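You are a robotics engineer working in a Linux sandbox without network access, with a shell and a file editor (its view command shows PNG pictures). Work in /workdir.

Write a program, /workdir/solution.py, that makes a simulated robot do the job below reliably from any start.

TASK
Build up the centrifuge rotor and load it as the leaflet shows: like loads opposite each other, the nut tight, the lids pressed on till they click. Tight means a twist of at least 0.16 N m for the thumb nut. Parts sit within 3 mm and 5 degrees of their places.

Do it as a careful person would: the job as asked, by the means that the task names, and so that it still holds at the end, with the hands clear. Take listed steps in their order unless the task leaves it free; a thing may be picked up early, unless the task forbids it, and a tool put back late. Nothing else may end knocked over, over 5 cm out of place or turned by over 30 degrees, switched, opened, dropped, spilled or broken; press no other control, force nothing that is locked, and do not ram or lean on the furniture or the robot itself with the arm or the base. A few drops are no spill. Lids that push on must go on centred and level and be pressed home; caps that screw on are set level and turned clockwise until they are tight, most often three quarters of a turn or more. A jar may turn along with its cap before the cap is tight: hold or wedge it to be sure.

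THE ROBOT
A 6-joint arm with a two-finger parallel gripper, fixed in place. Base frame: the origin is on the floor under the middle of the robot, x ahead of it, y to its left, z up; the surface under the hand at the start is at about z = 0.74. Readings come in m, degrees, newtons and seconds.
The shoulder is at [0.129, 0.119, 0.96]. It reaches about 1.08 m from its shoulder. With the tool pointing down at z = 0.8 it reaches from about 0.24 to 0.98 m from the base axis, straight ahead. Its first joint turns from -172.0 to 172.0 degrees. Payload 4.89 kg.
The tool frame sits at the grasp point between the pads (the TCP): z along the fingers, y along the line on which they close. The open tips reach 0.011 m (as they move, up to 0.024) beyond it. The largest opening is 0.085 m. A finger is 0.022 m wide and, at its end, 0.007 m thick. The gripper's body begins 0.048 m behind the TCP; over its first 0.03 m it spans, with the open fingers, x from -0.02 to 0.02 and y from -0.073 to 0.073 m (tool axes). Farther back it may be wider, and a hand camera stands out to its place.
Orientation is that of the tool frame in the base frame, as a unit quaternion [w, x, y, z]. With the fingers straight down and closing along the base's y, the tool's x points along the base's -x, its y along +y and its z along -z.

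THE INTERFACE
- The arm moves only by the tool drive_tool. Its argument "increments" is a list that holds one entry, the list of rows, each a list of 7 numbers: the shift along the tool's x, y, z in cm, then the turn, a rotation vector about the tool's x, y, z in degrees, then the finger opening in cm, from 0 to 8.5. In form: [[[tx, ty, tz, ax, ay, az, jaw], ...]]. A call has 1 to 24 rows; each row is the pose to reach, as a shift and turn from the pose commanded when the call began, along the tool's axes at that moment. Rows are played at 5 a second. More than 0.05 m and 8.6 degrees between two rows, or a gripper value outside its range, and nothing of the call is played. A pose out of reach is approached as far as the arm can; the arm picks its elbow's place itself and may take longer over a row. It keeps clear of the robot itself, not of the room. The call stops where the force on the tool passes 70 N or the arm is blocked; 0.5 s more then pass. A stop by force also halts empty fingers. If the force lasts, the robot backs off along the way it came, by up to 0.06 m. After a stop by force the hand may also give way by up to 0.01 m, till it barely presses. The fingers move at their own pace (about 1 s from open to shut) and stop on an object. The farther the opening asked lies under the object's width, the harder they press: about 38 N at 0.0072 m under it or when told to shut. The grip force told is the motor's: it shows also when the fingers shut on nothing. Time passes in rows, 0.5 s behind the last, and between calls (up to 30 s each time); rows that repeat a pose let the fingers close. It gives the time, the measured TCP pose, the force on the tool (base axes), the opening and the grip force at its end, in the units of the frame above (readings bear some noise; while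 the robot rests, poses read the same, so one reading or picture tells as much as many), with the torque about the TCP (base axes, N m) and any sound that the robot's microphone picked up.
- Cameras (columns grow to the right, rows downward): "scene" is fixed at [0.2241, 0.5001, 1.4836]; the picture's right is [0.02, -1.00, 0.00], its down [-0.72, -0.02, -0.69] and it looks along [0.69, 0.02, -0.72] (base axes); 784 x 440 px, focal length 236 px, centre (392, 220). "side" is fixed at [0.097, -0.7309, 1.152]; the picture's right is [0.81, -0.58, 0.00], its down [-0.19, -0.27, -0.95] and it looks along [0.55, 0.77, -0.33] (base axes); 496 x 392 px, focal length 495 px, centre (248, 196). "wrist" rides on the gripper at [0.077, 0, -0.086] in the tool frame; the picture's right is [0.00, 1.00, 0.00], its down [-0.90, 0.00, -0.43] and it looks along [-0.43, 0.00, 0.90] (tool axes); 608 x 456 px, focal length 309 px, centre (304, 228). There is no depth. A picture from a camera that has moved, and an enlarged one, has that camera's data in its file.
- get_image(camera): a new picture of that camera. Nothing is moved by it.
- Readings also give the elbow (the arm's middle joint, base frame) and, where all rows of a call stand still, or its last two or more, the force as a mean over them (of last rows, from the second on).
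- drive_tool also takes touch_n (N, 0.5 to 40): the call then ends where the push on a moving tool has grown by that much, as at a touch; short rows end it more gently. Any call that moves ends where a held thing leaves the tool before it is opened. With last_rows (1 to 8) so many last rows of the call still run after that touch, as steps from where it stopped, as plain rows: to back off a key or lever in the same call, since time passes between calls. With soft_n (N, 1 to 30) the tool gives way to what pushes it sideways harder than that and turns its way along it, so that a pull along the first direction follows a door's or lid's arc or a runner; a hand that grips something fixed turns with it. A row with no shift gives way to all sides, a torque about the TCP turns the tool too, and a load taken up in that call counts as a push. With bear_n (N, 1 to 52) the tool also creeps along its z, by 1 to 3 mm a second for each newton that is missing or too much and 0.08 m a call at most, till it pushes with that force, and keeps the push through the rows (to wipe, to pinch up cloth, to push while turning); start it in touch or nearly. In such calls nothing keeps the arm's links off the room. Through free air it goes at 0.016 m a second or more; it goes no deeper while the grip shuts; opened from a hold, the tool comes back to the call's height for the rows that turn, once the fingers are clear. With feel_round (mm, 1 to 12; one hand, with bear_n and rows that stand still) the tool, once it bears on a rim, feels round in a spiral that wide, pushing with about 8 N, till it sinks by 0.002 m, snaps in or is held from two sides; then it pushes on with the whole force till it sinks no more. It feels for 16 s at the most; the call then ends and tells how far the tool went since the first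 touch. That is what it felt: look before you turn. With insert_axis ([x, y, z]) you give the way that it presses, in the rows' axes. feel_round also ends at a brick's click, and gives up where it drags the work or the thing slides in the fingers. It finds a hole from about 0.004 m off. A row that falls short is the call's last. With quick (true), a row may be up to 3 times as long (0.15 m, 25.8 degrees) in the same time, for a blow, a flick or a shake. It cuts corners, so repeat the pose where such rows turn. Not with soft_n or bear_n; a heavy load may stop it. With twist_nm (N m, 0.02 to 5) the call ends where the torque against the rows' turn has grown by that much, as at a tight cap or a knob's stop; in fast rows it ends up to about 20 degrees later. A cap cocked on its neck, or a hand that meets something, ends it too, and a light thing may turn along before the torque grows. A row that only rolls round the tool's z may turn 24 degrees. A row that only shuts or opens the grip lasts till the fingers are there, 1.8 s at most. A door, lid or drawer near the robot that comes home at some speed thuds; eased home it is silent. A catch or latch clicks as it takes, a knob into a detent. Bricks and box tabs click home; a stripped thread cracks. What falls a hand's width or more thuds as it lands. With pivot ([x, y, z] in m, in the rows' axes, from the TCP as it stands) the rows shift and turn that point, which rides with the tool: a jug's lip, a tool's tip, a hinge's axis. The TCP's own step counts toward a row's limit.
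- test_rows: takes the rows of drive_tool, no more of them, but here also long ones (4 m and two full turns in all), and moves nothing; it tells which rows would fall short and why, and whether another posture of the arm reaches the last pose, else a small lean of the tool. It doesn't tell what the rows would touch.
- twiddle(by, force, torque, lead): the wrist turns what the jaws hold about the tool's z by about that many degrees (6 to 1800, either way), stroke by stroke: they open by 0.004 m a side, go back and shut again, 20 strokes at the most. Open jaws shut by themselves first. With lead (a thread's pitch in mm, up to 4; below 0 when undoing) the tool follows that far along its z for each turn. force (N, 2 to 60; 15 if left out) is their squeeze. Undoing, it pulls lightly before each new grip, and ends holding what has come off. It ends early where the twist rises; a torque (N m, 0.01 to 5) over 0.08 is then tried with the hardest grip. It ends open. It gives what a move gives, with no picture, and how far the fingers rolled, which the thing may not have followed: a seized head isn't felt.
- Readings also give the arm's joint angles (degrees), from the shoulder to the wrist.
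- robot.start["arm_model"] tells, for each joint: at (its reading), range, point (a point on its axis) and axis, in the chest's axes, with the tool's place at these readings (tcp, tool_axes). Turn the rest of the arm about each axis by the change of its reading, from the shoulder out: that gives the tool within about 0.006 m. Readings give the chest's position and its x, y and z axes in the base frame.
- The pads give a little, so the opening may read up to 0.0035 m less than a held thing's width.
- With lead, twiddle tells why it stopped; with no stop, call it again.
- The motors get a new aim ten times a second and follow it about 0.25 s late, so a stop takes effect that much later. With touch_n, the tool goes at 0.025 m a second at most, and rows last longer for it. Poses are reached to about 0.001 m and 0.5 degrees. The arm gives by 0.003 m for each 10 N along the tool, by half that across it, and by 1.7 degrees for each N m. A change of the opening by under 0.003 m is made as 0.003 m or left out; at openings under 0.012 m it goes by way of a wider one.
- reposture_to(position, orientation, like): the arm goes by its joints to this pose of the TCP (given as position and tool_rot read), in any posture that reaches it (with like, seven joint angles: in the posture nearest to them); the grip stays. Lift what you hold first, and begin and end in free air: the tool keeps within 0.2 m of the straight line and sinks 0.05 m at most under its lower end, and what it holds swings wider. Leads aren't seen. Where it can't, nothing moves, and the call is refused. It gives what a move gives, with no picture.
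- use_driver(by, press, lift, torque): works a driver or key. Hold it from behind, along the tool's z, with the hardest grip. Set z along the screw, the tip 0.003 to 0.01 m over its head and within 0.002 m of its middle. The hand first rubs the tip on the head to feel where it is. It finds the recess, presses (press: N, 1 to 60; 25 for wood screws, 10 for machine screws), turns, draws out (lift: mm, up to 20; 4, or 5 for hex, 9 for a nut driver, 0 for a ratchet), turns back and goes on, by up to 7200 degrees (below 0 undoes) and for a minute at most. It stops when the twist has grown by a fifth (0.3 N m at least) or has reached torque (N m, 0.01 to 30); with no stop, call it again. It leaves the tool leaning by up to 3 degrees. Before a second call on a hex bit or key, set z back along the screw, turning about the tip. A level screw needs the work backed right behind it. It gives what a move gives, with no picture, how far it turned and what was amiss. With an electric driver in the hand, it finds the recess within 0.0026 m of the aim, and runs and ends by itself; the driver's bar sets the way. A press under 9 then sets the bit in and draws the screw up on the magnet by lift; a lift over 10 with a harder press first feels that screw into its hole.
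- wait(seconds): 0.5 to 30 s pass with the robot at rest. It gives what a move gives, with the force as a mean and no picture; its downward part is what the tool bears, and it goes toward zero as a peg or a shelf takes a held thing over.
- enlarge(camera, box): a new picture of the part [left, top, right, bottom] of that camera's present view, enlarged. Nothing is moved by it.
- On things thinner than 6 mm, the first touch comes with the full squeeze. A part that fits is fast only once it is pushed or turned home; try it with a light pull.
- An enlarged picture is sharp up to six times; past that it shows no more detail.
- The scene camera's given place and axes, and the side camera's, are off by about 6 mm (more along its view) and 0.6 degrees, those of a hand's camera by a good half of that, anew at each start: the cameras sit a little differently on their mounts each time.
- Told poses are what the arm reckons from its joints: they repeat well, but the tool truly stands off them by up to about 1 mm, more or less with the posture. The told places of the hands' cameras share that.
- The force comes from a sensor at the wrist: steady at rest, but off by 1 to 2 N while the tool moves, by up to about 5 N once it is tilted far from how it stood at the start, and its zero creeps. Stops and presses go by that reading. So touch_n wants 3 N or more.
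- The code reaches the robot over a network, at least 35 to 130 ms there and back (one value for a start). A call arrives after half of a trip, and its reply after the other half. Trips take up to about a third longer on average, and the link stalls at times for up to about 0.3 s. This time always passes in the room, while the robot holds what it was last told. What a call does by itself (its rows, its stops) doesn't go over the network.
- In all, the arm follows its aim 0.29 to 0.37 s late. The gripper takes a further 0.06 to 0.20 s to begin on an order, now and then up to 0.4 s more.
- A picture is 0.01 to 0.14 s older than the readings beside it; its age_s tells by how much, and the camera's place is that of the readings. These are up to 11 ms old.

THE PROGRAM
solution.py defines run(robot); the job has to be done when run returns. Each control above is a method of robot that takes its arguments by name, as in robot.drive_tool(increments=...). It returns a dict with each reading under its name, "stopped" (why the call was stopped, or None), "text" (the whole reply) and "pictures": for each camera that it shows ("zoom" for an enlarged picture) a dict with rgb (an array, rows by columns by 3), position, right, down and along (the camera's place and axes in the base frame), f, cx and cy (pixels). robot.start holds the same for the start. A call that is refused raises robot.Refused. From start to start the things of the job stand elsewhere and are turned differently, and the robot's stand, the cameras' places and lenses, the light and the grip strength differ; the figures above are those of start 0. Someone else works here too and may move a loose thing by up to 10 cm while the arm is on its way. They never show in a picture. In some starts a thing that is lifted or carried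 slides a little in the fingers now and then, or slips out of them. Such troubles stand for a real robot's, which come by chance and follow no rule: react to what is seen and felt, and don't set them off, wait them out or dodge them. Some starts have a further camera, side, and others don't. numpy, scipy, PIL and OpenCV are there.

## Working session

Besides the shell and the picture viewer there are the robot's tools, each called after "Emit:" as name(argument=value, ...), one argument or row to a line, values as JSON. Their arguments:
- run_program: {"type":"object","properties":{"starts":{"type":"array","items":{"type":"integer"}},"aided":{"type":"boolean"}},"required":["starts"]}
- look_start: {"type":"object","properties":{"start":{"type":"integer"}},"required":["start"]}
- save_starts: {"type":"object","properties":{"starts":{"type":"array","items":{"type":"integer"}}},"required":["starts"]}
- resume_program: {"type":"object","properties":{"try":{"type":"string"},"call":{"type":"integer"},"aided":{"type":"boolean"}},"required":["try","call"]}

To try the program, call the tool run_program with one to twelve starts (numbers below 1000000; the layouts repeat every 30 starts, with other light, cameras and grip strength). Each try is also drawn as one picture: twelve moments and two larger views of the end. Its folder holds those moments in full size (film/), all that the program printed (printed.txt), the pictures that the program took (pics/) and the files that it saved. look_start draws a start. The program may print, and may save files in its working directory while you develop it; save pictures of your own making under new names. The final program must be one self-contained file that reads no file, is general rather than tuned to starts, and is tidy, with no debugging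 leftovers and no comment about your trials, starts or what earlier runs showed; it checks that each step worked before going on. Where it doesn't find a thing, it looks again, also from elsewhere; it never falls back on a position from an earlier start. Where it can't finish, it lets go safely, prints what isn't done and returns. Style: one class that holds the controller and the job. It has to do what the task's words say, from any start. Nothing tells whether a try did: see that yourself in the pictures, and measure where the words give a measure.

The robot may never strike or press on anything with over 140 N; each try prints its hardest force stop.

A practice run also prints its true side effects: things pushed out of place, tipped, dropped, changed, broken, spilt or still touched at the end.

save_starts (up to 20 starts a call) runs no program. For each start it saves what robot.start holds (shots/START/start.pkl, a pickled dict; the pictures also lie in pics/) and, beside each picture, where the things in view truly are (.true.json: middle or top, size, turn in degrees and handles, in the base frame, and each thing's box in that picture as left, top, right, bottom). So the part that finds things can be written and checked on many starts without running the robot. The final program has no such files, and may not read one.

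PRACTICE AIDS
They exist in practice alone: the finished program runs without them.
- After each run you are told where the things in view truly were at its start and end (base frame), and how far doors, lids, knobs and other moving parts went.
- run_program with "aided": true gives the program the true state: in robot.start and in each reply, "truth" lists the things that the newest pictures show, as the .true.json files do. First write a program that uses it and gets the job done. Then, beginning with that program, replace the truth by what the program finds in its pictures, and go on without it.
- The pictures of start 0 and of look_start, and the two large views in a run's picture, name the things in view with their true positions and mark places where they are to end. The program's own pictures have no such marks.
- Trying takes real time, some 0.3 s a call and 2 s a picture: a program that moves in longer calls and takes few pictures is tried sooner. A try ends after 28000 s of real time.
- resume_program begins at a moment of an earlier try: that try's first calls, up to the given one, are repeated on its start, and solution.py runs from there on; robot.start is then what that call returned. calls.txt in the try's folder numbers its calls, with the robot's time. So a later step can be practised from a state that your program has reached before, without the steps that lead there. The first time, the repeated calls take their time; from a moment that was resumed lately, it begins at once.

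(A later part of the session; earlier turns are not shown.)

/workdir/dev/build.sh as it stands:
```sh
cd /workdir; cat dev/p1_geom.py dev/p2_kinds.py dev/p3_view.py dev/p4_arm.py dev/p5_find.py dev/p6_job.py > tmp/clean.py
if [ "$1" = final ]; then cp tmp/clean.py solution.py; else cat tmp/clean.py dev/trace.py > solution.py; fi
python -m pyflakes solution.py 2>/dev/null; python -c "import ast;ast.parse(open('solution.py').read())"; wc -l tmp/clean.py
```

```bash
cd /workdir && cat dev/p6_job.py
```

```text
# ---------------------------------------------------------------- the job

CRUISE = TABLE + 0.145                     # nothing of the hand or its load travels lower
SIGHT = turn('y', -11)[:3, 2]              # the middle of what the fingers leave free in the picture
ROOM_LOW, ROOM_CELL, ROOM_SIZE = np.array([-0.2, -1.1, TABLE]), 0.01, (160, 220, 60)
AS_LYING = spread(5, 5, 0.7, 1, 1, 10)
AS_HELD = spread(2, 0.5, 2, 0.6, 3, 0.6)
AS_FITTED = spread(2, 2, 0.4, 0.5, 0.5, 2)


class RotorJob:
    """Builds up and loads the rotor. A step that goes wrong raises RuntimeError and is tried anew."""

    def __init__(self, robot):
        self.robot = robot
        self.arm = measure_arm(robot.start)
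        self.held, self.things = None, []
        self.note(robot.start)
        self.aim, self.jaw = self.tool, WIDEST
        self.first = robot.start['pictures']['wrist']
        self.mount = self.told_mount = inverse(self.tool) @ camera_pose(self.first)
        self.cast = np.ones(3)
        self.room = np.ones(ROOM_SIZE)
        self.ground = None

    # ------------------------------------------------------------ moving

    def note(self, reply):
        w, x, y, z = reply['tool_rot']
        self.tool = shift(*reply['position'])
        self.tool[:3, :3] = Rotation.from_quat([x, y, z, w]).as_matrix()
        self.width, self.reply = reply['grip_width'], reply
        return reply

    def rows(self, poses):
        sixes = [as_six(inverse(self.aim) @ pose) for pose in poses]
        return [[np.r_[100 * six[:3], np.degrees(six[3:]), 100 * self.jaw].tolist() for six in sixes]]

    def drive(self, poses, **stops):
        """Plays the poses; tells whether one of the stops that were asked for ended the move."""
        for first in range(0, len(poses), 21):
            chunk = poses[first:first + 21]
            reply = self.note(self.robot.drive_tool(increments=self.rows(chunk), **stops))
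            astray = rows_between(self.tool, chunk[-1], 0.016) > 0.25
            self.aim = self.tool if reply['stopped'] or astray else chunk[-1]
            if self.held and self.width < self.held.width - 4 * MM:
                self.forget(self.held)
                self.held = None
                raise RuntimeError('the part slipped out of the fingers')
            if reply['stopped'] and stops:
                return True
            if reply['stopped'] or any(key.startswith('out of reach') for key in reply):
                raise RuntimeError('the arm did not get there')
        return False

    def close_in(self, goal, touch, step=0.004):
        """Moves the tool from where it truly stands to the goal, but stops at a touch."""
        goal = goal @ inverse(self.tool) @ self.aim
        step = max(step, rows_between(self.aim, goal, 1e-3) * 1e-3 / 20)
        return self.drive(line(self.aim, goal, step), touch_n=touch)

    def set_jaw(self, opening):
        self.jaw = min(opening, WIDEST)
        self.drive([self.aim] * 2)

    def outline(self):
        """Points on the hand and on what it holds, in the tool frame."""
        points = hand_points(round(self.width / MM))
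        return np.vstack([points, skin(self.held.kind, self.held.grip)]) if self.held else points

    def raised(self, tool, outline):
        return shift(z=max(0, CRUISE - carry(tool, outline)[:, 2].min())) @ tool

    def free_room(self, points):
        """How far the nearest of the points is from whatever stands about that is no part."""
        return ndimage.map_coordinates(self.room, ((points - ROOM_LOW) / ROOM_CELL).T, order=1, mode='nearest').min()

    def headroom(self, tool, outline):
        """The room left around hand and forearm at this pose; None where the arm can't take it."""
        angles = joints_for(self.arm, tool)
        if angles is None or (np.abs(angles - self.arm.limits.mean(1)) > np.ptp(self.arm.limits, axis=1) / 2).any():
            return None
        chain = posture(self.arm, angles)[1]
        links = np.vstack([np.linspace(a, b, n) for a, b, n in zip(chain, chain[1:], (9, 4, 3))])
        return min(self.free_room(carry(tool, outline)), self.free_room(links) - 0.06,
                   links[:, 2].min() - 0.06 - TABLE, gap(links, hulls(self.others()), 0.16) - 0.06)

    def route(self, start, goal):
        """Poses from one raised pose to another that keep clear of tall things."""
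        outline, best = self.outline()[::3], (-np.inf, None)
        for radius, rise in itertools.product((2.0, 0.6, 0.45), (0, 0.04, 0.1, 0.17)):
            stops = [start, goal]
            if (radius, rise) != (2.0, 0):
                outward = [(pose[:3, 3] - self.arm.foot) * [1, 1, 0] for pose in stops]
                stops[1:1] = [shift(*rise * UP - unit(out) * max(0, np.linalg.norm(out) - radius)) @ pose
                              for pose, out in zip(stops, outward)]
            if any(self.headroom(pose, outline) is None for pose in stops[1:]):
                continue
            way = [pose for a, b in zip(stops, stops[1:]) for pose in arc(self.arm, a, b) + [b]]
            room = min(min(self.headroom(pose, outline) or 0, carry(pose, outline)[:, 2].min() - CRUISE + 0.04)
                       for pose in way)
            if room > best[0] + 0.003:
                best = room, way
            if room > 0.03:
                break
        if best[0] < 0.005:
            raise RuntimeError('there is no free way for the arm')
        return best[1]

    def rise(self):
        """The poses that lift the hand straight up to where it may travel."""
        return line(self.aim, self.raised(self.aim, self.outline()))

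    def travel(self, goal):
        """Goes up and over to the goal, which lies high enough."""
        way = self.rise()
        self.drive(way + way[-1:] * (len(way) > 1) + self.route(way[-1], goal))

    def playable(self, poses):
        """Whether the robot itself finds nothing against passing through these poses."""
        way, last = [], self.aim
        for pose in poses:
            steps = arc(self.arm, last, pose)
            way += steps[::-len(steps) // 3][::-1]
            last = pose
        try:
            return 'would fall short' not in self.robot.test_rows(increments=self.rows(way))
        except self.robot.Refused:
            return True

    # ------------------------------------------------------------ looking

    def picture(self, points=None):
        """A picture of the hand camera, enlarged around the points if some are given."""
        if points is None:
            shot = self.robot.get_image(camera='wrist')['pictures']['wrist']
        else:
            size = np.array(self.first['rgb'].shape[1::-1])
            lens = Record(pose=self.tool @ self.mount, f=self.first['f'], centre=size / 2)
            pixels = np.clip(project(lens, points)[0], 0, size)
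            half = size / 2 * np.clip((1.15 * np.ptp(pixels, axis=0) / size).max() + 0.05, 1 / 6, 1)
            middle = np.clip((pixels.min(0) + pixels.max(0)) / 2, half, size - half)
            box = np.r_[middle - half, middle + half].round().astype(int).tolist()
            shot = self.robot.enlarge(camera='wrist', box=box)['pictures']['zoom']
        tool = camera_pose(shot) @ inverse(self.told_mount)
        tool[:3, 3] = self.tool[:3, 3]
        self.tool = tool
        if self.held:
            self.held.pose = tool @ self.held.grip
        return Record(rgb=shot['rgb'], f=shot['f'], centre=np.array([shot['cx'], shot['cy']]), tool=tool,
                      pose=tool @ self.mount, hand=placed(hand_blocks(self.width)[:-3], tool), made={},
                      white=self.cast * max(np.percentile(shot['rgb'][::4, ::4].mean(2), 92), 30))

    def close_up(self, thing):
        return self.picture(skin(thing.kind, thing.pose))

    def others(self, thing=None):
        """The things that stand about, but for this one."""
        return [other for other in self.things if other is not thing and other is not self.held]

    def hiders(self, thing):
        return solids(other for other in self.things if other is not thing)

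    def forget(self, thing):
        self.things = [other for other in self.things if other is not thing]

    def facing(self, point, yaw, lean, distance):
        """The tool pose that puts a point in the middle of the free part of the picture."""
        tool = hand_at(0, 0, 0, heading(point - self.arm.foot) + yaw, lean)
        tool[:3, 3] = point - tool[:3, :3] @ (self.mount[:3, 3] + distance * SIGHT)
        return tool

    def look_at(self, point, yaw, distance):
        """Brings the camera over a point, turned by about yaw from looking outward."""
        outline = self.outline()
        options = itertools.product((0, -30, 30, -60, 60, -90, 90), (5, -15, -35), (0, 0.06, 0.14))
        for more_yaw, lean, farther in sorted(options, key=lambda o: abs(o[0]) - 1.5 * o[1] + 300 * o[2]):
            tool = self.raised(self.facing(point, yaw + more_yaw, lean, distance + farther), outline)
            if self.strain(tool, outline) < 4 + lean_of(tool) / 15 and self.playable([tool]):
                return self.travel(tool)
        raise RuntimeError('there is no place to look from')

    def sweep(self):
        """Pairs of pictures over all that the arm can reach: from above, then facing outward."""
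        views, spots = [], []
        sign = np.sign(-self.tool[1, 3] + 0.08)
        for azimuths, yaw, lean, radius in [(np.linspace(-56, 70, 8), -90, 11, 0.58),
                                            (np.linspace(62, -48, 6), 0, -14, 0.92)]:
            for azimuth in azimuths[::int(sign) or 1]:
                point = self.arm.foot * [1, 1, 0] + turn('z', azimuth)[:3, 0] * radius + TABLE * UP
                spots.append(self.facing(point, yaw, lean, 0.49 / np.cos(np.radians(11 - lean))))
        self.drive(line(self.aim, shift(z=max(0, TABLE + 0.38 - self.aim[2, 3])) @ self.aim))
        for k, spot in enumerate(spots):
            for side in (-0.025, 0.025):
                self.drive(arc(self.arm, self.aim, spot @ shift(y=side)) + [spot @ shift(y=side)])
                views.append(self.picture())
        pixels = np.vstack([view.rgb[::4, ::4].reshape(-1, 3) for view in views])
        white = np.median(pixels[pixels.min(1) >= 0.75 * np.percentile(pixels.min(1), 95)], axis=0)
        self.cast = white / white.mean()
        for view in views:
            view.white = self.cast * view.white.mean()
        return views

    def map_room(self, points):
        """Keeps the distance to whatever the points show, taken as solid down to the table."""
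        cells = np.round((points - ROOM_LOW) / ROOM_CELL).astype(int)
        cells, counts = np.unique(cells[((cells >= 0) & (cells < ROOM_SIZE)).all(1)], axis=0, return_counts=True)
        heights = np.zeros(ROOM_SIZE[:2], int)
        np.maximum.at(heights, tuple(cells[counts > 3, :2].T), cells[counts > 3, 2])
        labels = ndimage.label(ndimage.binary_dilation(heights, np.ones((3, 3))))[0]
        heights[np.bincount(labels.ravel(), heights.ravel() > 0)[labels] < 14] = 0
        solid = (np.arange(ROOM_SIZE[2]) <= heights[..., None]) & (heights[..., None] > 0)
        self.room = ndimage.distance_transform_edt(~solid) * ROOM_CELL if solid.any() else np.ones(ROOM_SIZE)

    def missing(self, kind):
        return kind.count - sum(thing.kind is kind for thing in self.things)

    def identify(self, views, low, high, kinds, any_rest):
        """Adds the missing things of these kinds that the views show between the two corners."""
        patch = Record(views=views, low=np.array(low), maps={},
                       size=tuple(int(n) for n in (np.array(high) - low) / CELL))
        for kind in filter(self.missing, kinds):
            found, hiders = [], self.hiders(None)
            for rest in kind.rests if any_rest else kind.rests[kind is LID:][:1]:
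                rest = shift(z=0.005) @ rest if kind is TUBE and rest[2, 2] > 0.9 else rest
                free = (guess for guess in guesses(patch, kind, rest) if not clashes(kind, guess[1], self.things)
                        and self.free_room(skin(kind, guess[1])) > 0.005)
                for score, pose in itertools.islice(free, 2 * self.missing(kind) + 2):
                    pose = fit(kind, pose, views, hiders, reaches=(4, 3, 2, 1.5))
                    found.append((score + support(kind, pose, views, hiders)[0], pose))
            for score, pose in sorted(found, key=lambda entry: -entry[0]):
                if score > 0.6 and self.missing(kind) and not clashes(kind, pose, self.things):
                    self.things.append(Record(kind=kind, pose=pose, base=None))

    def survey(self, first=False):
        """Finds the loose things and what else stands about; the first time, also the camera's true place."""
        corners = (-0.1, -0.95), (1.3, 1.05)
        self.things = [thing for thing in self.things if thing.base]
        views = self.sweep()
        points = np.vstack([raised_points(one, other) for one, other in zip(views[::2], views[1::2])])
        self.map_room(points[points[:, 2] > CRUISE])
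        views = [view for view in views if (view.rgb.min(2) > 0.6 * view.white.min()).mean() > 0.1]
        if first:
            self.identify(views, *corners, [BLUE, YELLOW, BOTTLE, TUBE], False)
            self.calibrate(views)
            points = np.vstack([raised_points(one, other) for one, other in zip(views[::2], views[1::2])
                                if rows_between(one.tool, other.tool) < 1.3])
            self.things = []
        for any_rest in (False, True):
            self.identify(views, *corners, KINDS, any_rest)
        for thing in self.things:
            for pose, half in placed(thing.kind.hull, thing.pose):
                points = points[(np.abs(carry(inverse(pose), points)) > half + 0.022).any(1)]
        self.map_room(points)
        if first:
            self.ground = cv2.convexHull(np.float32([thing.pose[:2, 3] for thing in self.things]))

    def calibrate(self, views):
        """Finds the hand camera's true place by looking at the coloured parts from all round."""
        marks = list(self.things)
        if len(marks) < 3:
            raise RuntimeError('too few parts are in view')
        places = np.array([mark.pose[:3, 3] for mark in marks])
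        crowd = np.exp(-dot(places - places[:, None], places - places[:, None]) / 0.12 ** 2).sum(1)
        middle = places[crowd.argmax()] + 0.06 * UP
        near = []
        for yaw in (-135, -45, 45, 135):
            self.look_at(middle, yaw, 0.24)
            near.append(self.picture())
        for _ in range(2):
            self.mount, error = camera_mount(self.mount, views + near, marks, marks)
            for view in views + near:
                view.pose = view.tool @ self.mount
            for mark in marks:
                mark.pose = fit(mark.kind, mark.pose, views, self.hiders(mark))
        if error > 0.002:
            raise RuntimeError('the pictures do not agree with each other')

    def search(self, point):
< truncated lines 282-294 >
...     hiders = self.hiders(thing)
        views = [view for view in views if len(showing(view, thing.kind, thing.pose, view.hand + hiders))
                 > 0.07 * len(thing.kind.edges)]
        if not views:
            return True
        pose = fit(thing.kind, thing.pose, views, hiders, prior)
        if support(thing.kind, pose, views, hiders)[0] < 0.33:
            return False
        thing.pose = pose
        return True

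    def measure_grip(self, view):
        """Finds how the held part sits in the fingers, where it may have slid."""
        part, hiders = self.held, self.hiders(self.held)
        frame = view.tool @ shift(z=tip_reach(self.width) - 0.008)
        fall = -frame[2, :3]
        results = []
        for slide, swing in [(0, 0), *itertools.product((0, 0.005, 0.01), (-8, 0, 8))][:]:
            start = frame @ shift(*slide * fall) @ turn('y', swing) @ inverse(frame) @ part.pose
            pose = fit(part.kind, start, [view], hiders, AS_HELD, frame, (3, 2, 1.2, 0.8, 0.6))
            results.append((support(part.kind, pose, [view], hiders)[0] + 0.03 * (not results), pose))
        score, part.pose = max(results, key=lambda result: result[0])
        part.grip = inverse(view.tool) @ part.pose
        return score > 0.3

    # ------------------------------------------------------------ planning

    def strain(self, tool, outline, part=None):
        """What speaks against a tool pose: lean, joints near their ends, little room. Infinite if it can't be."""
        room = self.headroom(tool, outline)
        if room is None or room < 0.006:
            return np.inf
        angles, points = joints_for(self.arm, tool), carry(tool, outline)
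        slack = (np.ptp(self.arm.limits, axis=1) / 2 - np.abs(angles - self.arm.limits.mean(1))).min()
        firm = [thing for thing in self.others(part) if thing.base or thing.kind.name in ("stand", "rack")]
        loose = gap(points, hulls(thing for thing in self.others(part) if not any(thing is f for f in firm)), 0.012)
        tight = min(points[:, 2].min() - TABLE - MM, gap(points, hulls(firm), 0.002))
        if slack < 8 or not 20 < angles[4] < 160 or loose < 0.002 or tight < 0.3 * MM:
            return np.inf
        return (lean_of(tool) / 15 + max(0, 25 - slack) / 8 + (angles[5] / 200) ** 2
                + max(0, 0.035 - room) / 0.006 + (0.012 - loose) / 0.003 + (0.002 - tight) / 0.002)

    def stance(self, part, poses, hold, openings, lean):
        """The best of the poses for the part to be taken up or left in, with this hold."""
        best = Record(cost=np.inf)
        closed = hand_points(hold.width)
        loaded = np.vstack([closed, skin(part.kind, inverse(hold.tool))])
        for pose, (rank, opening) in itertools.product(poses, enumerate(openings)):
            tool = pose @ hold.tool
            if lean_of(tool) > lean or abs(tool[2, 1]) > 0.2 or lean_of(tool) / 15 + rank >= best.cost:
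                continue
            opened, away = hand_points(opening), tool @ shift(z=-0.055)
            cost = 0
            for stop, outline in [(tool, np.vstack([closed, opened])), (self.raised(tool, loaded), loaded),
                                  (self.raised(away, opened), opened), (away, opened),
                                  (tool @ shift(z=-0.025), opened), (shift(z=0.04) @ tool, closed)]:
                cost = max(cost, rank + self.strain(stop, outline, part))
                if cost >= best.cost:
                    break
            else:
                best = Record(cost=cost, pose=pose, tool=tool, opening=opening * MM,
                              high=self.raised(tool, loaded))
        return best

    def plan(self, parts, goals, lean, openings):
        """The best hold in which one of the parts can be taken up and left in one of the goal poses."""
        kind, options = parts[0].kind, []
        spins = [turn('z', a) for a in range(0, 360, kind.period or 30)]
        for part, hold in itertools.product(parts, holds_for(kind.name)):
            poses = [part.pose @ spin for spin in spins]
            leans = [min(lean_of(pose @ hold.tool) for pose in side) for side in (poses, goals[:48])]
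            if leans[0] < 65 and leans[1] < lean:
                options.append((hold.cost + sum(leans) / 15, part, hold, poses))
        plans, ends = [], {}
        for bound, part, hold, poses in sorted(options, key=lambda option: option[0]):
            while plans and plans[0].cost < bound + 0.6:
                best = plans.pop(0)
                if self.playable([best.take.high, best.take.tool, best.take.high, best.leave.high, best.leave.tool]):
                    return best
            if id(hold) not in ends:
                ends[id(hold)] = self.stance(part, goals, hold, [hold.width + extra for extra in openings], lean)
            if ends[id(hold)].cost < np.inf:
                take = self.stance(part, poses, hold, hold.openings, 65)
                if take.cost < np.inf:
                    plans.append(Record(cost=hold.cost + take.cost + ends[id(hold)].cost,
                                        part=part, hold=hold, take=take, leave=ends[id(hold)]))
                    plans.sort(key=lambda entry: entry.cost)
        return next((best for best in plans if self.playable(
            [best.take.high, best.take.tool, best.take.high, best.leave.high, best.leave.tool])), None)

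    def free_spots(self, part):
        """A few places on the table with room all round, the handiest first."""
        spots, blocks = [], hulls(self.others(part))
        for x, y in itertools.product(np.arange(0.1, 1.0, 0.03), np.arange(-0.8, 0.8, 0.03)):
            radius = np.hypot(x - self.arm.foot[0], y)
            if 0.35 < radius < 0.75 and cv2.pointPolygonTest(self.ground, (x, y), True) > 0.02:
                column = np.array([[x, y, TABLE + z] for z in (0.01, 0.06, 0.15)])
                room = min(gap(column, blocks, 0.2), self.free_room(column) - 0.04) - part.kind.radius
                if room > 0.025:
                    spots.append((np.hypot(*column[0, :2] - part.pose[:2, 3]) + abs(radius - 0.55)
                                  + 5 * max(0, 0.08 - room), x, y))
        chosen = []
        for _, x, y in sorted(spots):
            if len(chosen) < 3 and all(np.hypot(x - u, y - v) > 0.1 for u, v in chosen):
                chosen.append((x, y))
        return chosen

    def plan_relay(self, parts):
        """A plan to set one of the parts down so that it is easier to take: upright, or else with its top to the robot."""
        kind = parts[0].kind
        for rest in kind.rests[kind is TUBE:2]:
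            for part in sorted(parts, key=lambda thing: np.linalg.norm(thing.pose[:2, 3] - self.tool[:2, 3])):
                goals = [shift(x, y, TABLE) @ turn('z', heading([x, y]) + yaw) @ rest @ turn('z', spin)
                         for x, y in self.free_spots(part)
                         for yaw, spin in ([(a, 0) for a in range(0, 360, 30)] if rest[2, 2] > 0.9 else
                                           itertools.product((-90, -60, -120), (0, 180)))]
                plan = goals and self.plan([part], goals, 62, (14, 8))
                if plan:
                    return plan
        return None

    # ------------------------------------------------------------ handling

    def take(self, plan):
        part, hold = plan.part, plan.hold
        part.pose, self.jaw = plan.take.pose, plan.take.opening
        away = plan.take.tool @ shift(z=-0.055)
        self.travel(self.raised(away, hand_points(round(self.jaw / MM))))
        view, middle = self.picture(), part.pose[:3, 3]
        near = [thing for thing in self.others() if not thing.base and np.linalg.norm(thing.pose[:3, 3] - middle) < 0.14]
        if not all([self.confirm(thing, [view], ON_TABLE) for thing in near]):
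            self.search(middle)
            raise RuntimeError('things are not where they were')
        away = part.pose @ hold.tool @ shift(z=-0.055)
        self.drive(line(self.aim, away, 0.025) + [away])
        if not self.confirm(part, [self.close_up(part)], AS_LYING):
            self.search(middle)
            raise RuntimeError('the part is not where it was')
        goal = part.pose @ hold.tool
        self.close_in(goal @ shift(z=-0.045), 5)
        if self.close_in(goal, 5) and rows_between(self.tool, goal, 1) > 0.003:
            self.drive(line(self.aim, away))
            raise RuntimeError('the fingers met something')
        self.set_jaw(0)
        if abs(self.width - hold.width * MM) > 3 * MM:
            self.set_jaw(plan.take.opening)
            self.drive(line(self.aim, away))
            raise RuntimeError('the fingers did not get the part')
        part.grip, part.width, self.held = inverse(hold.tool), self.width, part
        self.drive(line(self.aim, shift(z=0.04) @ self.aim, 0.015))

    def let_go(self, opening):
        part, self.held = self.held, None
        part.pose = self.tool @ part.grip
        self.set_jaw(opening)
        away = self.aim @ shift(z=-0.055)
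        self.drive(line(self.aim, away, 0.015) + [away])

    def set_down(self, plan):
        part, goal = self.held, plan.leave.pose
        self.travel(self.raised(goal @ inverse(part.grip), self.outline()))
        self.measure_grip(self.close_up(part))
        tool = goal @ inverse(part.grip)
        self.drive(line(self.aim, shift(z=0.025) @ tool, 0.03))
        self.close_in(shift(z=-0.005) @ tool, 4, 0.002)
        self.let_go(plan.leave.opening)
        if not self.confirm(part, [self.close_up(part)], AS_LYING):
            self.search(goal[:3, 3])

    def insert(self, plan, base, seat, entry):
        """Lowers the held part to its seat on the base; entry is how far above the seat they first meet."""
        part = self.held
        seat = inverse(base.pose) @ plan.leave.pose

        def goal(height):
            level = shift(*base.pose[:3, 3]) @ turn('z', heading(base.pose[:, 0]))
            return shift(z=height) @ level @ seat @ inverse(part.grip)

        high = self.raised(goal(entry + 0.02), self.outline())
        aside = shift(*-0.04 * unit(high[:3, 0] * [1, 1, 0])) @ high
        self.travel(aside if self.strain(aside, self.outline()) < plan.leave.cost + 3 else high)
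        if not self.confirm(base, [self.close_up(base)], AS_FITTED):
            raise RuntimeError('the %s is not where it was' % base.kind.name)
        self.measure_grip(self.close_up(part))
        high = self.raised(goal(entry + 0.02), self.outline())
        self.drive(line(self.aim, high))
        for attempt in range(5):
            self.close_in(goal(entry + 0.008), 6, 0.005)
            self.drive([self.aim])
            self.measure_grip(self.close_up(part))
            offset = shift(*(attempt > 1) * MM * turn('z', 120 * attempt)[:3, 0])
            self.close_in(offset @ goal(entry + 0.003), 6)
            self.close_in(offset @ goal(0.004), 8)
            self.close_in(offset @ goal(-0.004), 6, 0.0015)
            left = self.tool[2, 3] - goal(0)[2, 3]
            if left < 0.003:
                return
            self.drive(line(self.aim, shift(z=entry + 0.014 - left) @ self.aim, 0.015))
        raise RuntimeError('the %s does not go in' % part.kind.name)

    def press_home(self):
        for force in (28, 38):
            self.close_in(shift(z=-0.02) @ self.tool, force, 0.0015)
            if self.reply.get('heard'):
                return True
        return False

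    def put(self, kind, base, seat, entry, lean=47):
        """Puts a part of this kind on its seat (a pose in the base's frame) and gives it."""
        for _ in range(12):
            try:
                if self.held:
                    self.put_aside()
                if not self.loose(kind):
                    self.search(self.tool[:3, 3])
                if not self.loose(kind):
                    self.survey()
                if not self.loose(kind):
                    break
                goals = [base.pose @ seat @ turn('z', a) for a in range(0, 360, kind.period or 30)]
                plan = self.plan(self.loose(kind), goals, lean, (8, 4))
                if not plan:
                    plan = self.plan_relay(self.loose(kind))
                    if not plan:
                        break
                    self.take(plan)
                    self.set_down(plan)
                    continue
                part = plan.part
                self.take(plan)
                self.insert(plan, base, seat, entry)
                clicked = kind is not LID or self.press_home()
                self.let_go(plan.leave.opening)
                if self.confirm(part, [self.close_up(part)], AS_FITTED) and clicked:
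                    part.base = base
                    return part
            except RuntimeError as trouble:
                print('trying again:', trouble)
        raise RuntimeError('a %s is not in place' % kind.name)

    def loose(self, kind):
        return [thing for thing in self.things if thing.kind is kind and not thing.base]

    def put_aside(self):
        raise LookupError('put aside')

    def tighten(self, nut, rotor):
        top = rotor.pose[:3, 3] + 0.036 * UP
        yaw = heading(top - self.arm.foot)
        tool = hand_at(*top[:2], nut.pose[2, 3] + 0.005 + tip_reach(0.03), yaw)
        self.jaw = 0.042
        self.travel(self.raised(tool, self.outline()))
        self.drive(line(self.aim, shift(z=0.02) @ tool))
        self.close_in(tool, 5)
        for _ in range(5):
            reply = self.note(self.robot.twiddle(by=1800, force=15, torque=0.3, lead=1.5))
            self.aim, self.jaw = self.tool, self.width
            if 'torque' in (reply['stopped'] or ''):
                break
        self.set_jaw(0)
        self.drive(line(self.aim, self.aim @ turn('z', 7.9), 1)[-1:], twist_nm=0.3)
        self.set_jaw(0.042)
        away = self.aim @ shift(z=-0.055)
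        self.drive(line(self.aim, away, 0.015) + [away])
        nut.pose = shift(*top)
        self.confirm(nut, [self.close_up(nut)], spread(1, 1, 3, 0.5, 0.5, 1))

    def work(self):
        self.survey(first=True)
        stand = self.loose(STAND)[0]
        rotor = self.put(ROTOR, stand, shift(z=0.046), 0.049)
        self.tighten(self.put(NUT, rotor, shift(z=0.045), 0.004), rotor)
        buckets = [self.put(BUCKET, rotor, turn('z', a) @ shift(0, 0.0661, -0.0343), 0.057, 17)
                   for a in (0, 180, 90, 270)]
        adapters = [self.put(kind, bucket, shift(z=0.0036), 0.063, 17)
                    for kind, bucket in zip((BLUE, BLUE, YELLOW, YELLOW), buckets)]
        for adapter, x in itertools.product(adapters[:2], (-0.0125, 0.0125)):
            self.put(TUBE, adapter, shift(x, 0, 0.0059), 0.067)
        for adapter in adapters[2:]:
            self.put(BOTTLE, adapter, shift(z=0.0059), 0.067)
        for bucket in buckets:
            self.put(LID, bucket, shift(z=0.0597), 0.017, 17)
        self.drive(self.rise())


def run(robot):
    RotorJob(robot).work()
```

```bash
cd /workdir && sed -n 278,298p dev/p6_job.py; sh dev/build.sh; ls runs | tail -5
```

```text
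        if error > 0.002:
            raise RuntimeError('the pictures do not agree with each other')

    def search(self, point):
        """Looks around a point, from three sides, for whatever is missing."""
        views = []
        for yaw in (-90, 0, 90):
            self.look_at(np.r_[point[:2], TABLE + 0.03], yaw, 0.36)
            views.append(self.picture())
        for thing in self.others():
            if not thing.base and not self.confirm(thing, views, ON_TABLE):
                self.forget(thing)
        self.identify(views, point[:2] - 0.27, point[:2] + 0.27, KINDS, True)

    def confirm(self, thing, views, prior):
        """Refines a thing's pose. False if the views show that it isn't there."""
        hiders = self.hiders(thing)
        views = [view for view in views if len(showing(view, thing.kind, thing.pose, view.hand + hiders))
                 > 0.07 * len(thing.kind.edges)]
        if not views:
            return True
1295 tmp/clean.py
011_start11
011_start13
011_start2
011_start27
011_start6
```

Emit:
run_program(
  starts=[0,2,11],
)

```text
start 0: the program ran to its end; ended at 465 s after 192 calls; force stops 0; side effects: none; picture: runs/012_start0/film.png
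truly, at the start (base frame, m): rotor stand middle [0.588, 0.177, 0.787], turned 29.0 degrees; centrifuge rotor middle [0.604, 0.607, 0.758], turned 131.0 degrees; rotor bucket middle [0.421, 0.241, 0.773], turned -91.0 degrees; tube adapter middle [0.762, 0.128, 0.776], turned -11.0 degrees; culture tube middle [0.655, -0.031, 0.795], turned -95.0 degrees; culture tube middle [0.651, -0.081, 0.795], turned -95.0 degrees; rotor bucket middle [0.564, 0.382, 0.773], turned -93.0 degrees; tube adapter middle [0.452, -0.057, 0.776], turned 128.0 degrees; culture tube middle [0.707, -0.035, 0.795], turned -95.0 degrees; culture tube middle [0.703, -0.085, 0.795], turned -95.0 degrees; rotor bucket middle [0.783, 0.442, 0.773], turned -52.0 degrees; tube adapter middle [0.777, 0.236, 0.776], turned -21.0 degrees; specimen bottle middle [0.469, -0.32, 0.79], turned -103.0 degrees; rotor bucket middle [0.439, 0.58, 0.773], turned -103.0 degrees; tube adapter middle [0.845, -0.176, 0.776], turned 89.0 degrees; specimen bottle middle [0.586, -0.052, 0.79], turned -108.0 degrees
truly, at the end (base frame, m): rotor stand middle [0.588, 0.177, 0.787], turned 29.0 degrees; centrifuge rotor middle [0.588, 0.177, 0.804], turned 119.0 degrees; rotor bucket middle [0.53, 0.145, 0.785], turned 118.0 degrees; tube adapter middle [0.762, 0.128, 0.776], turned -11.0 degrees; culture tube middle [0.655, -0.031, 0.795], turned -95.0 degrees; culture tube middle [0.651, -0.081, 0.795], turned -95.0 degrees; rotor bucket middle [0.488, 0.436, 0.773], turned -92.0 degrees; tube adapter middle [0.452, -0.057, 0.776], turned 128.0 degrees; culture tube middle [0.707, -0.035, 0.795], turned -95.0 degrees; culture tube middle [0.703, -0.085, 0.795], turned -95.0 degrees; rotor bucket middle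 [0.783, 0.442, 0.773], turned -52.0 degrees; tube adapter middle [0.777, 0.236, 0.776], turned -21.0 degrees; specimen bottle middle [0.469, -0.32, 0.79], turned -103.0 degrees; rotor bucket middle [0.646, 0.209, 0.785], turned 119.0 degrees; tube adapter middle [0.845, -0.176, 0.776], turned 89.0 degrees; specimen bottle middle [0.586, -0.052, 0.79], turned -108.0 degrees
trying again: the fingers did not get the part
trying again: things are not where they were
^^^^^^^^^^^^^^^^^^^^^^^^^^^^^^^^^^^^^^^^^^^^^^^^^^^^^^^^^^^^^^^
  File "solution.py", line 1328, in g
    try: r = f(self, *a, **k)
             ~^^^^^^^^^^^^^^^
  File "solution.py", line 1247, in put
    raise RuntimeError('a %s is not in place' % kind.name)
RuntimeError: a bucket is not in place

start 2: the program ran to its end; ended at 829 s after 449 calls; force stops 0; side effects: cf tube0 is still touched; picture: runs/012_start2/film.png
truly, at the start (base frame, m): rotor stand middle [0.62, 0.235, 0.787], turned -90.0 degrees; centrifuge rotor middle [0.684, 0.541, 0.758], turned -160.0 degrees; rotor bucket middle [0.481, 0.453, 0.773], turned -168.0 degrees; tube adapter middle [0.829, -0.12, 0.776], turned -76.0 degrees; culture tube middle [0.664, 0.06, 0.795], turned -90.0 degrees; culture tube middle [0.664, 0.01, 0.795], turned -90.0 degrees; rotor bucket middle [0.456, 0.572, 0.773], turned 169.0 degrees; tube adapter middle [0.448, 0.077, 0.776], turned -169.0 degrees; culture tube middle [0.716, 0.06, 0.795], turned -90.0 degrees; culture tube middle [0.716, 0.01, 0.795], turned -90.0 degrees; rotor bucket middle [0.585, 0.387, 0.773], turned 157.0 degrees; tube adapter middle [0.579, 0.017, 0.776], turned 140.0 degrees; specimen bottle middle [0.534, 0.089, 0.79], turned -155.0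 degrees; rotor bucket middle [0.54, 0.585, 0.773], turned -91.0 degrees; tube adapter middle [0.475, 0.193, 0.776], turned 157.0 degrees; specimen bottle middle [0.783, 0.253, 0.79], turned -176.0 degrees
truly, at the end (base frame, m): rotor stand middle [0.62, 0.235, 0.787], turned -90.0 degrees; centrifuge rotor middle [0.62, 0.235, 0.804], turned -180.0 degrees; rotor bucket middle [0.619, 0.301, 0.785], turned -180.0 degrees; tube adapter middle [0.553, 0.235, 0.792], turned 90.0 degrees; culture tube middle [0.686, 0.251, 0.891], turned -32.0 degrees; culture tube middle [0.552, 0.223, 0.812], turned -48.0 degrees; rotor bucket middle [0.686, 0.236, 0.785], turned -90.0 degrees; tube adapter middle [0.687, 0.237, 0.792], turned -90.0 degrees; culture tube middle [0.687, 0.225, 0.812], turned -87.0 degrees; culture tube middle [0.553, 0.247, 0.812], turned 27.0 degrees; rotor bucket middle [0.554, 0.235, 0.785], turned -90.0 degrees; tube adapter middle [0.62, 0.17, 0.792], turned -180.0 degrees; specimen bottle middle [0.534, 0.089, 0.79], turned -155.0 degrees; rotor bucket middle [0.62, 0.169, 0.785], turned -180.0 degrees; tube adapter middle [0.619, 0.301, 0.792], turned -180.0 degrees; specimen bottle middle [0.783, 0.253, 0.79], turned -176.0 degrees
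trying again: the tube does not go in
^^^^^^^^^^^^^^^
  File "solution.py", line 1328, in g
    try: r = f(self, *a, **k)
             ~^^^^^^^^^^^^^^^
  File "solution.py", line 1221, in put
    self.put_aside()
    ~~~~~~~~~~~~~~^^
  File "solution.py", line 1253, in put_aside
    raise LookupError('put aside')
LookupError: put aside

start 11: the program ran to its end; ended at 740 s after 360 calls; force stops 0; side effects: none; picture: runs/012_start11/film.png
truly, at the start (base frame, m): rotor stand middle [0.544, 0.129, 0.787], turned 174.0 degrees; centrifuge rotor middle [0.65, 0.533, 0.758], turned 101.0 degrees; rotor bucket middle [0.452, 0.384, 0.773], turned -122.0 degrees; tube adapter middle [0.357, -0.228, 0.776], turned 171.0 degrees; culture tube middle [0.53, -0.057, 0.795], turned -103.0 degrees; culture tube middle [0.519, -0.106, 0.795], turned -103.0 degrees; rotor bucket middle [0.375, 0.26, 0.773], turned -152.0 degrees; tube adapter middle [0.426, -0.134, 0.776], turned -41.0 degrees; culture tube middle [0.581, -0.069, 0.795], turned -103.0 degrees; culture tube middle [0.57, -0.118, 0.795], turned -103.0 degrees; rotor bucket middle [0.621, 0.353, 0.773], turned 84.0 degrees; tube adapter middle [0.378, -0.039, 0.776], turned -85.0 degrees; specimen bottle middle [0.676, -0.357, 0.79], turned -38.0 degrees; rotor bucket middle [0.453, 0.551, 0.773], turned -90.0 degrees; tube adapter middle [0.389, 0.117, 0.776], turned 140.0 degrees; specimen bottle middle [0.8, -0.157, 0.79], turned -68.0 degrees
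truly, at the end (base frame, m): rotor stand middle [0.544, 0.129, 0.787], turned 174.0 degrees; centrifuge rotor middle [0.544, 0.129, 0.804], turned 83.0 degrees; rotor bucket middle [0.479, 0.136, 0.785], turned -96.0 degrees; tube adapter middle [0.357, -0.228, 0.776], turned 171.0 degrees; culture tube middle [0.53, -0.057, 0.795], turned -103.0 degrees; culture tube middle [0.519, -0.106, 0.795], turned -103.0 degrees; rotor bucket middle [0.463, 0.492, 0.76], turned 137.0 degrees; tube adapter middle [0.426, -0.134, 0.776], turned -41.0 degrees; culture tube middle [0.581, -0.069, 0.795], turned -103.0 degrees; culture tube middle [0.57, -0.118, 0.795], turned -103.0 degrees; rotor bucket middle [0.61, 0.122, 0.785], turned 83.0 degrees; tube adapter middle [0.378, -0.039, 0.776], turned -85.0 degrees; specimen bottle middle [0.676, -0.357, 0.79], turned -38.0 degrees; rotor bucket middle [0.414, 0.427, 0.773], turned -89.0 degrees; tube adapter middle [0.389, 0.117, 0.776], turned 140.0 degrees; specimen bottle middle [0.8, -0.157, 0.79], turned -68.0 degrees
trying again: the part is not where it was
trying again: the part slipped out of the fingers
trying again: the part slipped out of the fingers
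trying again: things are not where they were
trying again: things are not where they were
trying again: things are not where they were
trying again: things are not where they were
trying again: things are not where they were
trying again: things are not where they were
trying again: things are not where they were
trying again: things are not where they were
trying again: things are not where they were
trying again: things are not where they were
trying again: things are not where they were
^^^^^^^^^^^^^^^^^^^^^^^^^^^^^^^^^^^^^^^^^^^^^^^^^^^^^^^^^^^^^^^
  File "solution.py", line 1328, in g
    try: r = f(self, *a, **k)
             ~^^^^^^^^^^^^^^^
  File "solution.py", line 1247, in put
    raise RuntimeError('a %s is not in place' % kind.name)
RuntimeError: a bucket is not in place
```

```bash
cd /workdir; cut -c1-260 runs/012_start0/log.txt | head -150
```

```text
   0    0  cpus 2 workdir True /workdir/runs/012_start0
   0    0  survey 
 148   69   calibrate -> [ 78.15  -1.91 -89.08] (-1.1 -0.0 -1.7|0.2 -0.2 0.0)
 201   69  survey -> blu[452.3 -56.8 0.0|127.8 t0.0] blu[762.8 127.8 0.0|168.6 t0.0] yel[845.7 -176.9 -0.0|89.5 t0.0] yel[777.2 235.9 0.0|159.2 t0.0] bot[468.9 -320.0 -0.0|1.6 t0.0] bot[586.3 -52.4 0.0|-3.9 t0.0] tub[655.1 -31.7 5.0|25.1 t0.0] tub[703.0 -85.6 
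 201   69  put ======== rotor clock 91.4
 219   70   plan -> cost 0.0 (hold 0.0 w32 take 0.0 o43 lean 0 leave 0.0 o40 lean 0) [604.6 606.3 -0.0|41.1 t0.0]
 228   74    confirm -> rotor True q0.72 n706 [604.5 606.5 -0.4|131.1 t0.1] (-0.0 0.0 -0.4|0.1 0.0 -0.0) #1
 230   75     . drive_tool {'touch_n': 5} z 88.5 [-0.2, 0.5, 0.0] [-0.07, -0.03, 0.02] 0.043  
 230   75    close_in -> err [ 0.3 -0.1  0.8]
 232   76     . drive_tool {'touch_n': 5} z 42.7 [-0.7, -0.1, 0.1] [0.02, -0.1, 0.03] 0.043  
 232   76    close_in -> err [-0.6  0.1  0. ]
 236   78   take -> width 31.8
 244   80    confirm -> stand True q0.70 n315 [588.5 177.2 -0.6|28.7 t0.1] (-0.2 -0.1 -0.6|0.0 -0.1 -0.0) #2
 246   81    measure_grip -> q0 0.77 best 0.77 (-0.6 -0.1 -0.2|-0.1 -0.1 -0.0) foot [-0.6 -0.  -0.2] #3
 252   83     . drive_tool {'touch_n': 6} z 145.1 [-0.5, -0.1, -3.5] [0.02, -0.08, 0.01] 0.0318  
 252   83    close_in -> err [-0.3  0.6 -0.1]
 255   85    measure_grip -> q0 0.77 best 0.77 (0.0 -0.0 0.0|-0.0 0.1 0.0) foot [0.  0.  0.1] #4
 257   86     . drive_tool {'touch_n': 6} z 140.6 [-0.1, -0.1, -3.4] [0.01, -0.01, 0.02] 0.0318  
 257   86    close_in -> err [0.2 0.5 0.4]
 261   87     . drive_tool {'touch_n': 8} z 91.2 [-0.2, 0.0, -3.5] [0.01, -0.03, 0.02] 0.0318  
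 261   87    close_in -> err [ 0.4 -0.1 -1. ]
 264   88     . drive_tool {'touch_n': 6} z 88.3 [0.1, 0.1, -2.2] [0.02, 0.05, 0.01] 0.0318 stopped in row 5: the force on the tool changed by as much as was aske 
 264   88    close_in -> err [-0.4 -0.1  4.1]
 268   91   confirm -> rotor True q0.73 n667 [587.9 177.0 45.4|118.7 t0.1] (-0.0 0.2 0.0|0.0 0.1 -0.0) #5
 268   91  put -> seat err (0.1 0.5 0.1|0.2 0.1 0.1)
 268   91  put ======== nut clock 155.1
 270   92   plan -> cost 0.1 (hold 0.0 w30 take 0.0 o48 lean 0 leave 0.0 o38 lean 0) [757.0 326.9 -0.0|1.1 t0.0]
 277   96    confirm -> nut True q0.91 n142 [756.8 327.0 -0.2|55.6 t0.1] (-0.2 -0.1 -0.2|0.1 0.1 -4.4) #9
 278   97     . drive_tool {'touch_n': 5} z 72.4 [-0.5, -0.1, 0.4] [0.01, -0.07, 0.01] 0.0483  
 278   97    close_in -> err [-0.1 -0.  -0.6]
 280   98     . drive_tool {'touch_n': 5} z 28.2 [-0.6, 0.1, 0.0] [-0.02, -0.09, 0.02] 0.0483  
 280   98    close_in -> err [ 0.5 -0.1  0.2]
 284  100   take -> width 30.1
 289  102    confirm -> rotor True q0.77 n664 [588.0 176.8 45.4|118.7 t0.0] (-0.2 0.0 -0.1|-0.0 -0.0 0.0) #10
 290  103    measure_grip -> q0 0.95 best 0.95 (0.5 -0.0 0.1|-0.1 0.1 0.0) foot [ 0.5 -0.   0.1] #11
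 295  105     . drive_tool {'touch_n': 6} z 130.7 [-0.5, 0.3, -0.6] [-0.05, -0.09, 0.02] 0.0301  
 295  105    close_in -> err [-0.3 -0.2  0. ]
 297  107    measure_grip -> q0 0.00 best 0.00 (-0.0 -0.0 -0.0|-0.0 0.0 -0.0) foot [-0. -0. -0.] #12
 298  108     . drive_tool {'touch_n': 6} z 125.1 [-0.5, 0.3, -0.7] [-0.05, -0.09, 0.03] 0.0301  
 298  108    close_in -> err [-0.2  0.5 -0.6]
 299  109     . drive_tool {'touch_n': 8} z 122.9 [-0.7, 0.0, -0.9] [0.0, -0.09, 0.01] 0.0301  
 299  109    close_in -> err [ 1.1 -0.4  0.2]
 302  110     . drive_tool {'touch_n': 6} z 117.8 [0.6, -0.2, 0.8] [0.0, -0.03, 0.01] 0.0301 stopped in row 5: the force on the tool changed by as much as was aske 
 302  110    close_in -> err [-0.   0.2  3.1]
 307  113   confirm -> nut True q0.90 n140 [588.3 177.1 89.6|88.6 t0.2] (0.1 -0.2 0.1|0.2 -0.0 -0.1) #13
 307  113  put -> seat err (0.1 -0.4 -0.8|-0.1 0.1 -30.2)
 311  116    . drive_tool {'touch_n': 5} z 119.3 [-0.3, 0.2, 0.3] [-0.03, -0.05, 0.02] 0.042  
 311  116   close_in -> err [-0.7  0.4  0.5]
 407  117   . twiddle {'by': 1800, 'force': 15, 'torque': 0.3, 'lead': 1.5} z 116.3 [-0.8, 0.0, -0.4] [0.0, -0.12, 0.01] 0.042  {'fingers rolled': 1070.0}
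 505  118   . twiddle {'by': 1800, 'force': 15, 'torque': 0.3, 'lead': 1.5} z 114.0 [-0.4, -0.2, -0.3] [0.03, -0.06, 0.0] 0.042  {'fingers rolled': 890.0}
 555  119   . twiddle {'by': 1800, 'force': 15, 'torque': 0.3, 'lead': 1.5} z 114.0 [-0.5, -0.3, -0.2] [0.05, -0.07, 0.01] 0.0423 the twist at the wrist rose to the torque asked for {'fingers rolled': 181.0}
 561  121   . drive_tool {'twist_nm': 0.3} z 114.0 [-0.4, 0.0, -0.5] [0.04, -0.09, 0.22] 0.028 stopped in row 1: the torque grew by the amount asked; the commanded p 
 566  124   confirm -> nut True q0.91 n140 [588.0 177.0 82.1|-0.0 t0.1] (0.0 0.2 0.7|0.1 0.1 -0.0) #14
 566  124  put ======== bucket clock 359.4
 568  125   plan -> cost 1.2 (hold 1.0 w40 take 0.1 o58 lean 0 leave 0.1 o48 lean 0) [421.4 241.1 -0.0|87.4 t0.0]
 575  129    confirm -> bucket True q0.73 n364 [421.4 241.0 -0.9|88.9 t0.3] (0.0 -0.3 -0.9|-0.1 0.2 0.2) #16
 576  130     . drive_tool {'touch_n': 5} z 123.8 [-0.7, 0.0, -0.1] [0.01, -0.11, 0.02] 0.0581  
 576  130    close_in -> err [ 0.4  0.4 -0.3]
 579  131     . drive_tool {'touch_n': 5} z 79.2 [-0.7, -0.4, 0.0] [0.07, -0.11, 0.02] 0.0581  
 579  131    close_in -> err [-0.7  0.1  0.1]
 584  133   take -> width 39.9
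 595  136    confirm -> rotor True q0.76 n622 [587.9 176.8 45.3|118.7 t0.1] (0.0 0.1 -0.1|-0.1 0.1 -0.0) #17
 597  137    measure_grip -> q0 0.82 best 0.82 (-0.1 -0.0 -0.3|-0.0 -0.5 0.3) foot [-0.6 -0.  -0.3] #18
 603  139     . drive_tool {'touch_n': 6} z 155.8 [-0.6, -0.3, -0.6] [0.03, -0.1, 0.02] 0.0399  
 603  139    close_in -> err [0.2 0.1 0. ]
 606  141    measure_grip -> q0 0.85 best 0.85 (-0.0 -0.0 -0.0|-0.1 0.1 0.0) foot [ 0.1  0.1 -0. ] #19
 608  142     . drive_tool {'touch_n': 6} z 150.0 [-0.6, -0.6, -1.3] [0.08, -0.1, 0.03] 0.0399  
 608  142    close_in -> err [ 0.   0.3 -0.8]
 613  143     . drive_tool {'touch_n': 8} z 95.3 [-0.4, -0.5, -0.9] [0.1, -0.06, 0.03] 0.0399  
 613  143    close_in -> err [ 0.3 -0.4  0.5]
 616  144     . drive_tool {'touch_n': 6} z 90.7 [-0.1, -0.3, 0.5] [0.09, -0.06, 0.01] 0.0399 stopped in row 6: the force on the tool changed by as much as was aske 
 616  144    close_in -> err [ 0.3 -0.5  3.9]
 622  147   confirm -> bucket True q0.87 n332 [530.4 144.6 11.1|-61.5 t0.2] (-0.1 -0.0 0.1|0.0 0.1 -0.1) #20
 622  147  put -> seat err (0.6 0.1 0.1|0.1 0.1 -0.2)
 622  147  put ======== bucket clock 395.8
 622  148   plan -> cost 1.2 (hold 1.0 w40 take 0.0 o58 lean 0 leave 0.1 o48 lean 0) [439.7 579.7 -0.0|75.6 t0.0]
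 631  152    confirm -> bucket True q0.81 n347 [439.7 580.0 -0.8|77.1 t0.1] (0.3 -0.2 -0.8|-0.1 0.1 -0.1) #22
 632  153     . drive_tool {'touch_n': 5} z 124.6 [-0.6, -0.5, 0.3] [0.07, -0.09, 0.02] 0.0581  
 632  153    close_in -> err [-0.6  0.3  0.4]
 635  154     . drive_tool {'touch_n': 5} z 79.2 [-0.8, -0.3, 0.2] [0.05, -0.12, 0.03] 0.0581  
 635  154    close_in -> err [-0.5 -0.1 -0. ]
 639  156   take -> width 39.9
 649  159    confirm -> rotor True q0.76 n591 [588.1 176.6 45.3|118.6 t0.1] (-0.3 -0.1 -0.0|-0.1 0.0 -0.1) #23
 651  160    measure_grip -> q0 0.80 best 0.80 (-0.5 -0.0 -0.3|0.2 -0.1 0.1) foot [-0.6 -0.3 -0.3] #24
 657  162     . drive_tool {'touch_n': 6} z 155.8 [-0.5, -0.5, -0.9] [0.06, -0.08, 0.03] 0.0399  
 657  162    close_in -> err [-1.  -0.5  0. ]
 660  164    measure_grip -> q0 0.84 best 0.84 (-0.0 -0.0 -0.0|0.0 0.1 -0.0) foot [ 0.1 -0.  -0. ] #25
 662  165     . drive_tool {'touch_n': 6} z 151.2 [-0.4, 0.0, -1.1] [0.02, -0.06, 0.03] 0.0399  
 662  165    close_in -> err [ 0.5 -0.7  0.4]
 667  166     . drive_tool {'touch_n': 8} z 94.5 [-0.5, -0.6, -0.6] [0.02, -0.1, 0.04] 0.0399  
 667  166    close_in -> err [-0.1  0.9 -0.3]
 670  167     . drive_tool {'touch_n': 6} z 91.1 [-1.1, -0.4, 1.3] [0.0, -0.12, 0.0] 0.0399 stopped in row 6: the force on the tool changed by as much as was aske 
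 670  167    close_in -> err [-0.1 -0.   4.3]
 675  170   confirm -> bucket True q0.86 n334 [646.1 208.3 11.4|-61.4 t0.1] (0.3 0.2 0.1|0.0 -0.2 -0.1) #26
 675  170  put -> seat err (-0.1 -0.1 0.3|-0.2 0.2 0.0)
 675  170  put ======== bucket clock 433.0
 677  171   plan -> cost 2.8 (hold 1.0 w40 take 0.1 o58 lean 0 leave 1.7 o48 lean 0) [564.9 381.8 -0.0|85.8 t0.0]
 684  175    confirm -> bucket True q0.76 n365 [564.2 381.8 -0.5|87.2 t0.1] (-0.1 0.1 -0.5|-0.1 0.1 0.4) #28
 685  176     . drive_tool {'touch_n': 5} z 124.1 [-0.8, -0.3, 0.1] [0.04, -0.12, 0.02] 0.0581  
 685  176    close_in -> err [-0.   0.1 -0.5]
 688  177     . drive_tool {'touch_n': 5} z 79.9 [-0.4, -0.4, 0.4] [0.06, -0.07, 0.03] 0.0581  
 688  177    close_in -> err [0.  0.4 0.3]
 692  180    !! take the fingers did not get the part
 693  181   plan -> cost 2.8 (hold 1.0 w40 take 0.1 o58 lean 0 leave 1.7 o48 lean 0) [564.2 381.8 -0.5|87.2 t0.1]
 695  183    confirm -> bucket False q0.02 n358 [563.7 382.0 -0.5|87.6 t0.1] (0.2 0.5 0.0|-0.0 -0.0 0.4) #29
 695  183    search [0.564 0.382 0.74 ]
 710  192     confirm -> yellow adapter unseen
 710  192     confirm -> bottle unseen
 710  192     confirm -> bottle unseen
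 710  192     confirm -> tube unseen
 710  192     confirm -> tube unseen
 710  192     confirm -> tube unseen
 710  192     confirm -> tube unseen
 710  192     confirm -> lid unseen
 710  192     confirm -> lid unseen
 710  192     confirm -> lid unseen
 710  192     confirm -> lid unseen
 710  192     confirm -> rack unseen
 710  192     confirm -> bucket False q0.02 n1056 [564.0 381.4 -0.5|87.5 t0.1] (-0.4 0.2 -0.0|-0.0 -0.0 0.3) #34
 713  192    search -> blu[452.3 -57.7 0.0|128.3 t0.0] blu[763.0 127.6 0.0|168.7 t0.0] yel[845.7 -176.9 -0.0|89.5 t0.0] yel[777.3 235.9 0.0|159.1 t0.0] bot[468.9 -320.0 -0.0|1.6 t0.0] bot[586.3 -52.4 0.0|-3.9 t0.0] tub[655.1 -31.7 5.0|25.1 t0.0] tub[703.0 -85.
 713  192    !! take things are not where they were
 714  192   plan -> none
 741  192   plan -> none
 741  192   plan -> none
 745  192   plan -> none
 748  192   plan -> none
 748  192   !! put a bucket is not in place
 748  192  Traceback (most recent call last):
  File "solution.py", line 1367, in run
    try: _run(_Robot(robot))
         ~~~~^^^^^^^^^^^^^^^
  File "solution.py", line 1295, in run
    RotorJob(robot).work()
    ~~~~~~~~~~~~~~~~~~~~^^
  File "solution.py", line 1281, in work
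    buckets = [self.put(BUCKET, rotor, turn('z', a) @ shift(0, 0.0661, -0.0343), 0.057, 17)
               ~~~~~~~~^^^^^^^^^^^^^^^^^^^^^^^^^^^^^^^^^^^^^^^^^^^^^^^^^^^^^^^^^^^^^^^^^^^^
  File "solution.py", line 1328, in g
    try: r = f(self, *a, **k)
             ~^^^^^^^^^^^^^^^
  File "solution.py", line 1247, in put
    raise RuntimeError('a %s is not in place' % kind.name)
RuntimeError: a bucket is not in place

 748  192  END cpu 118
```

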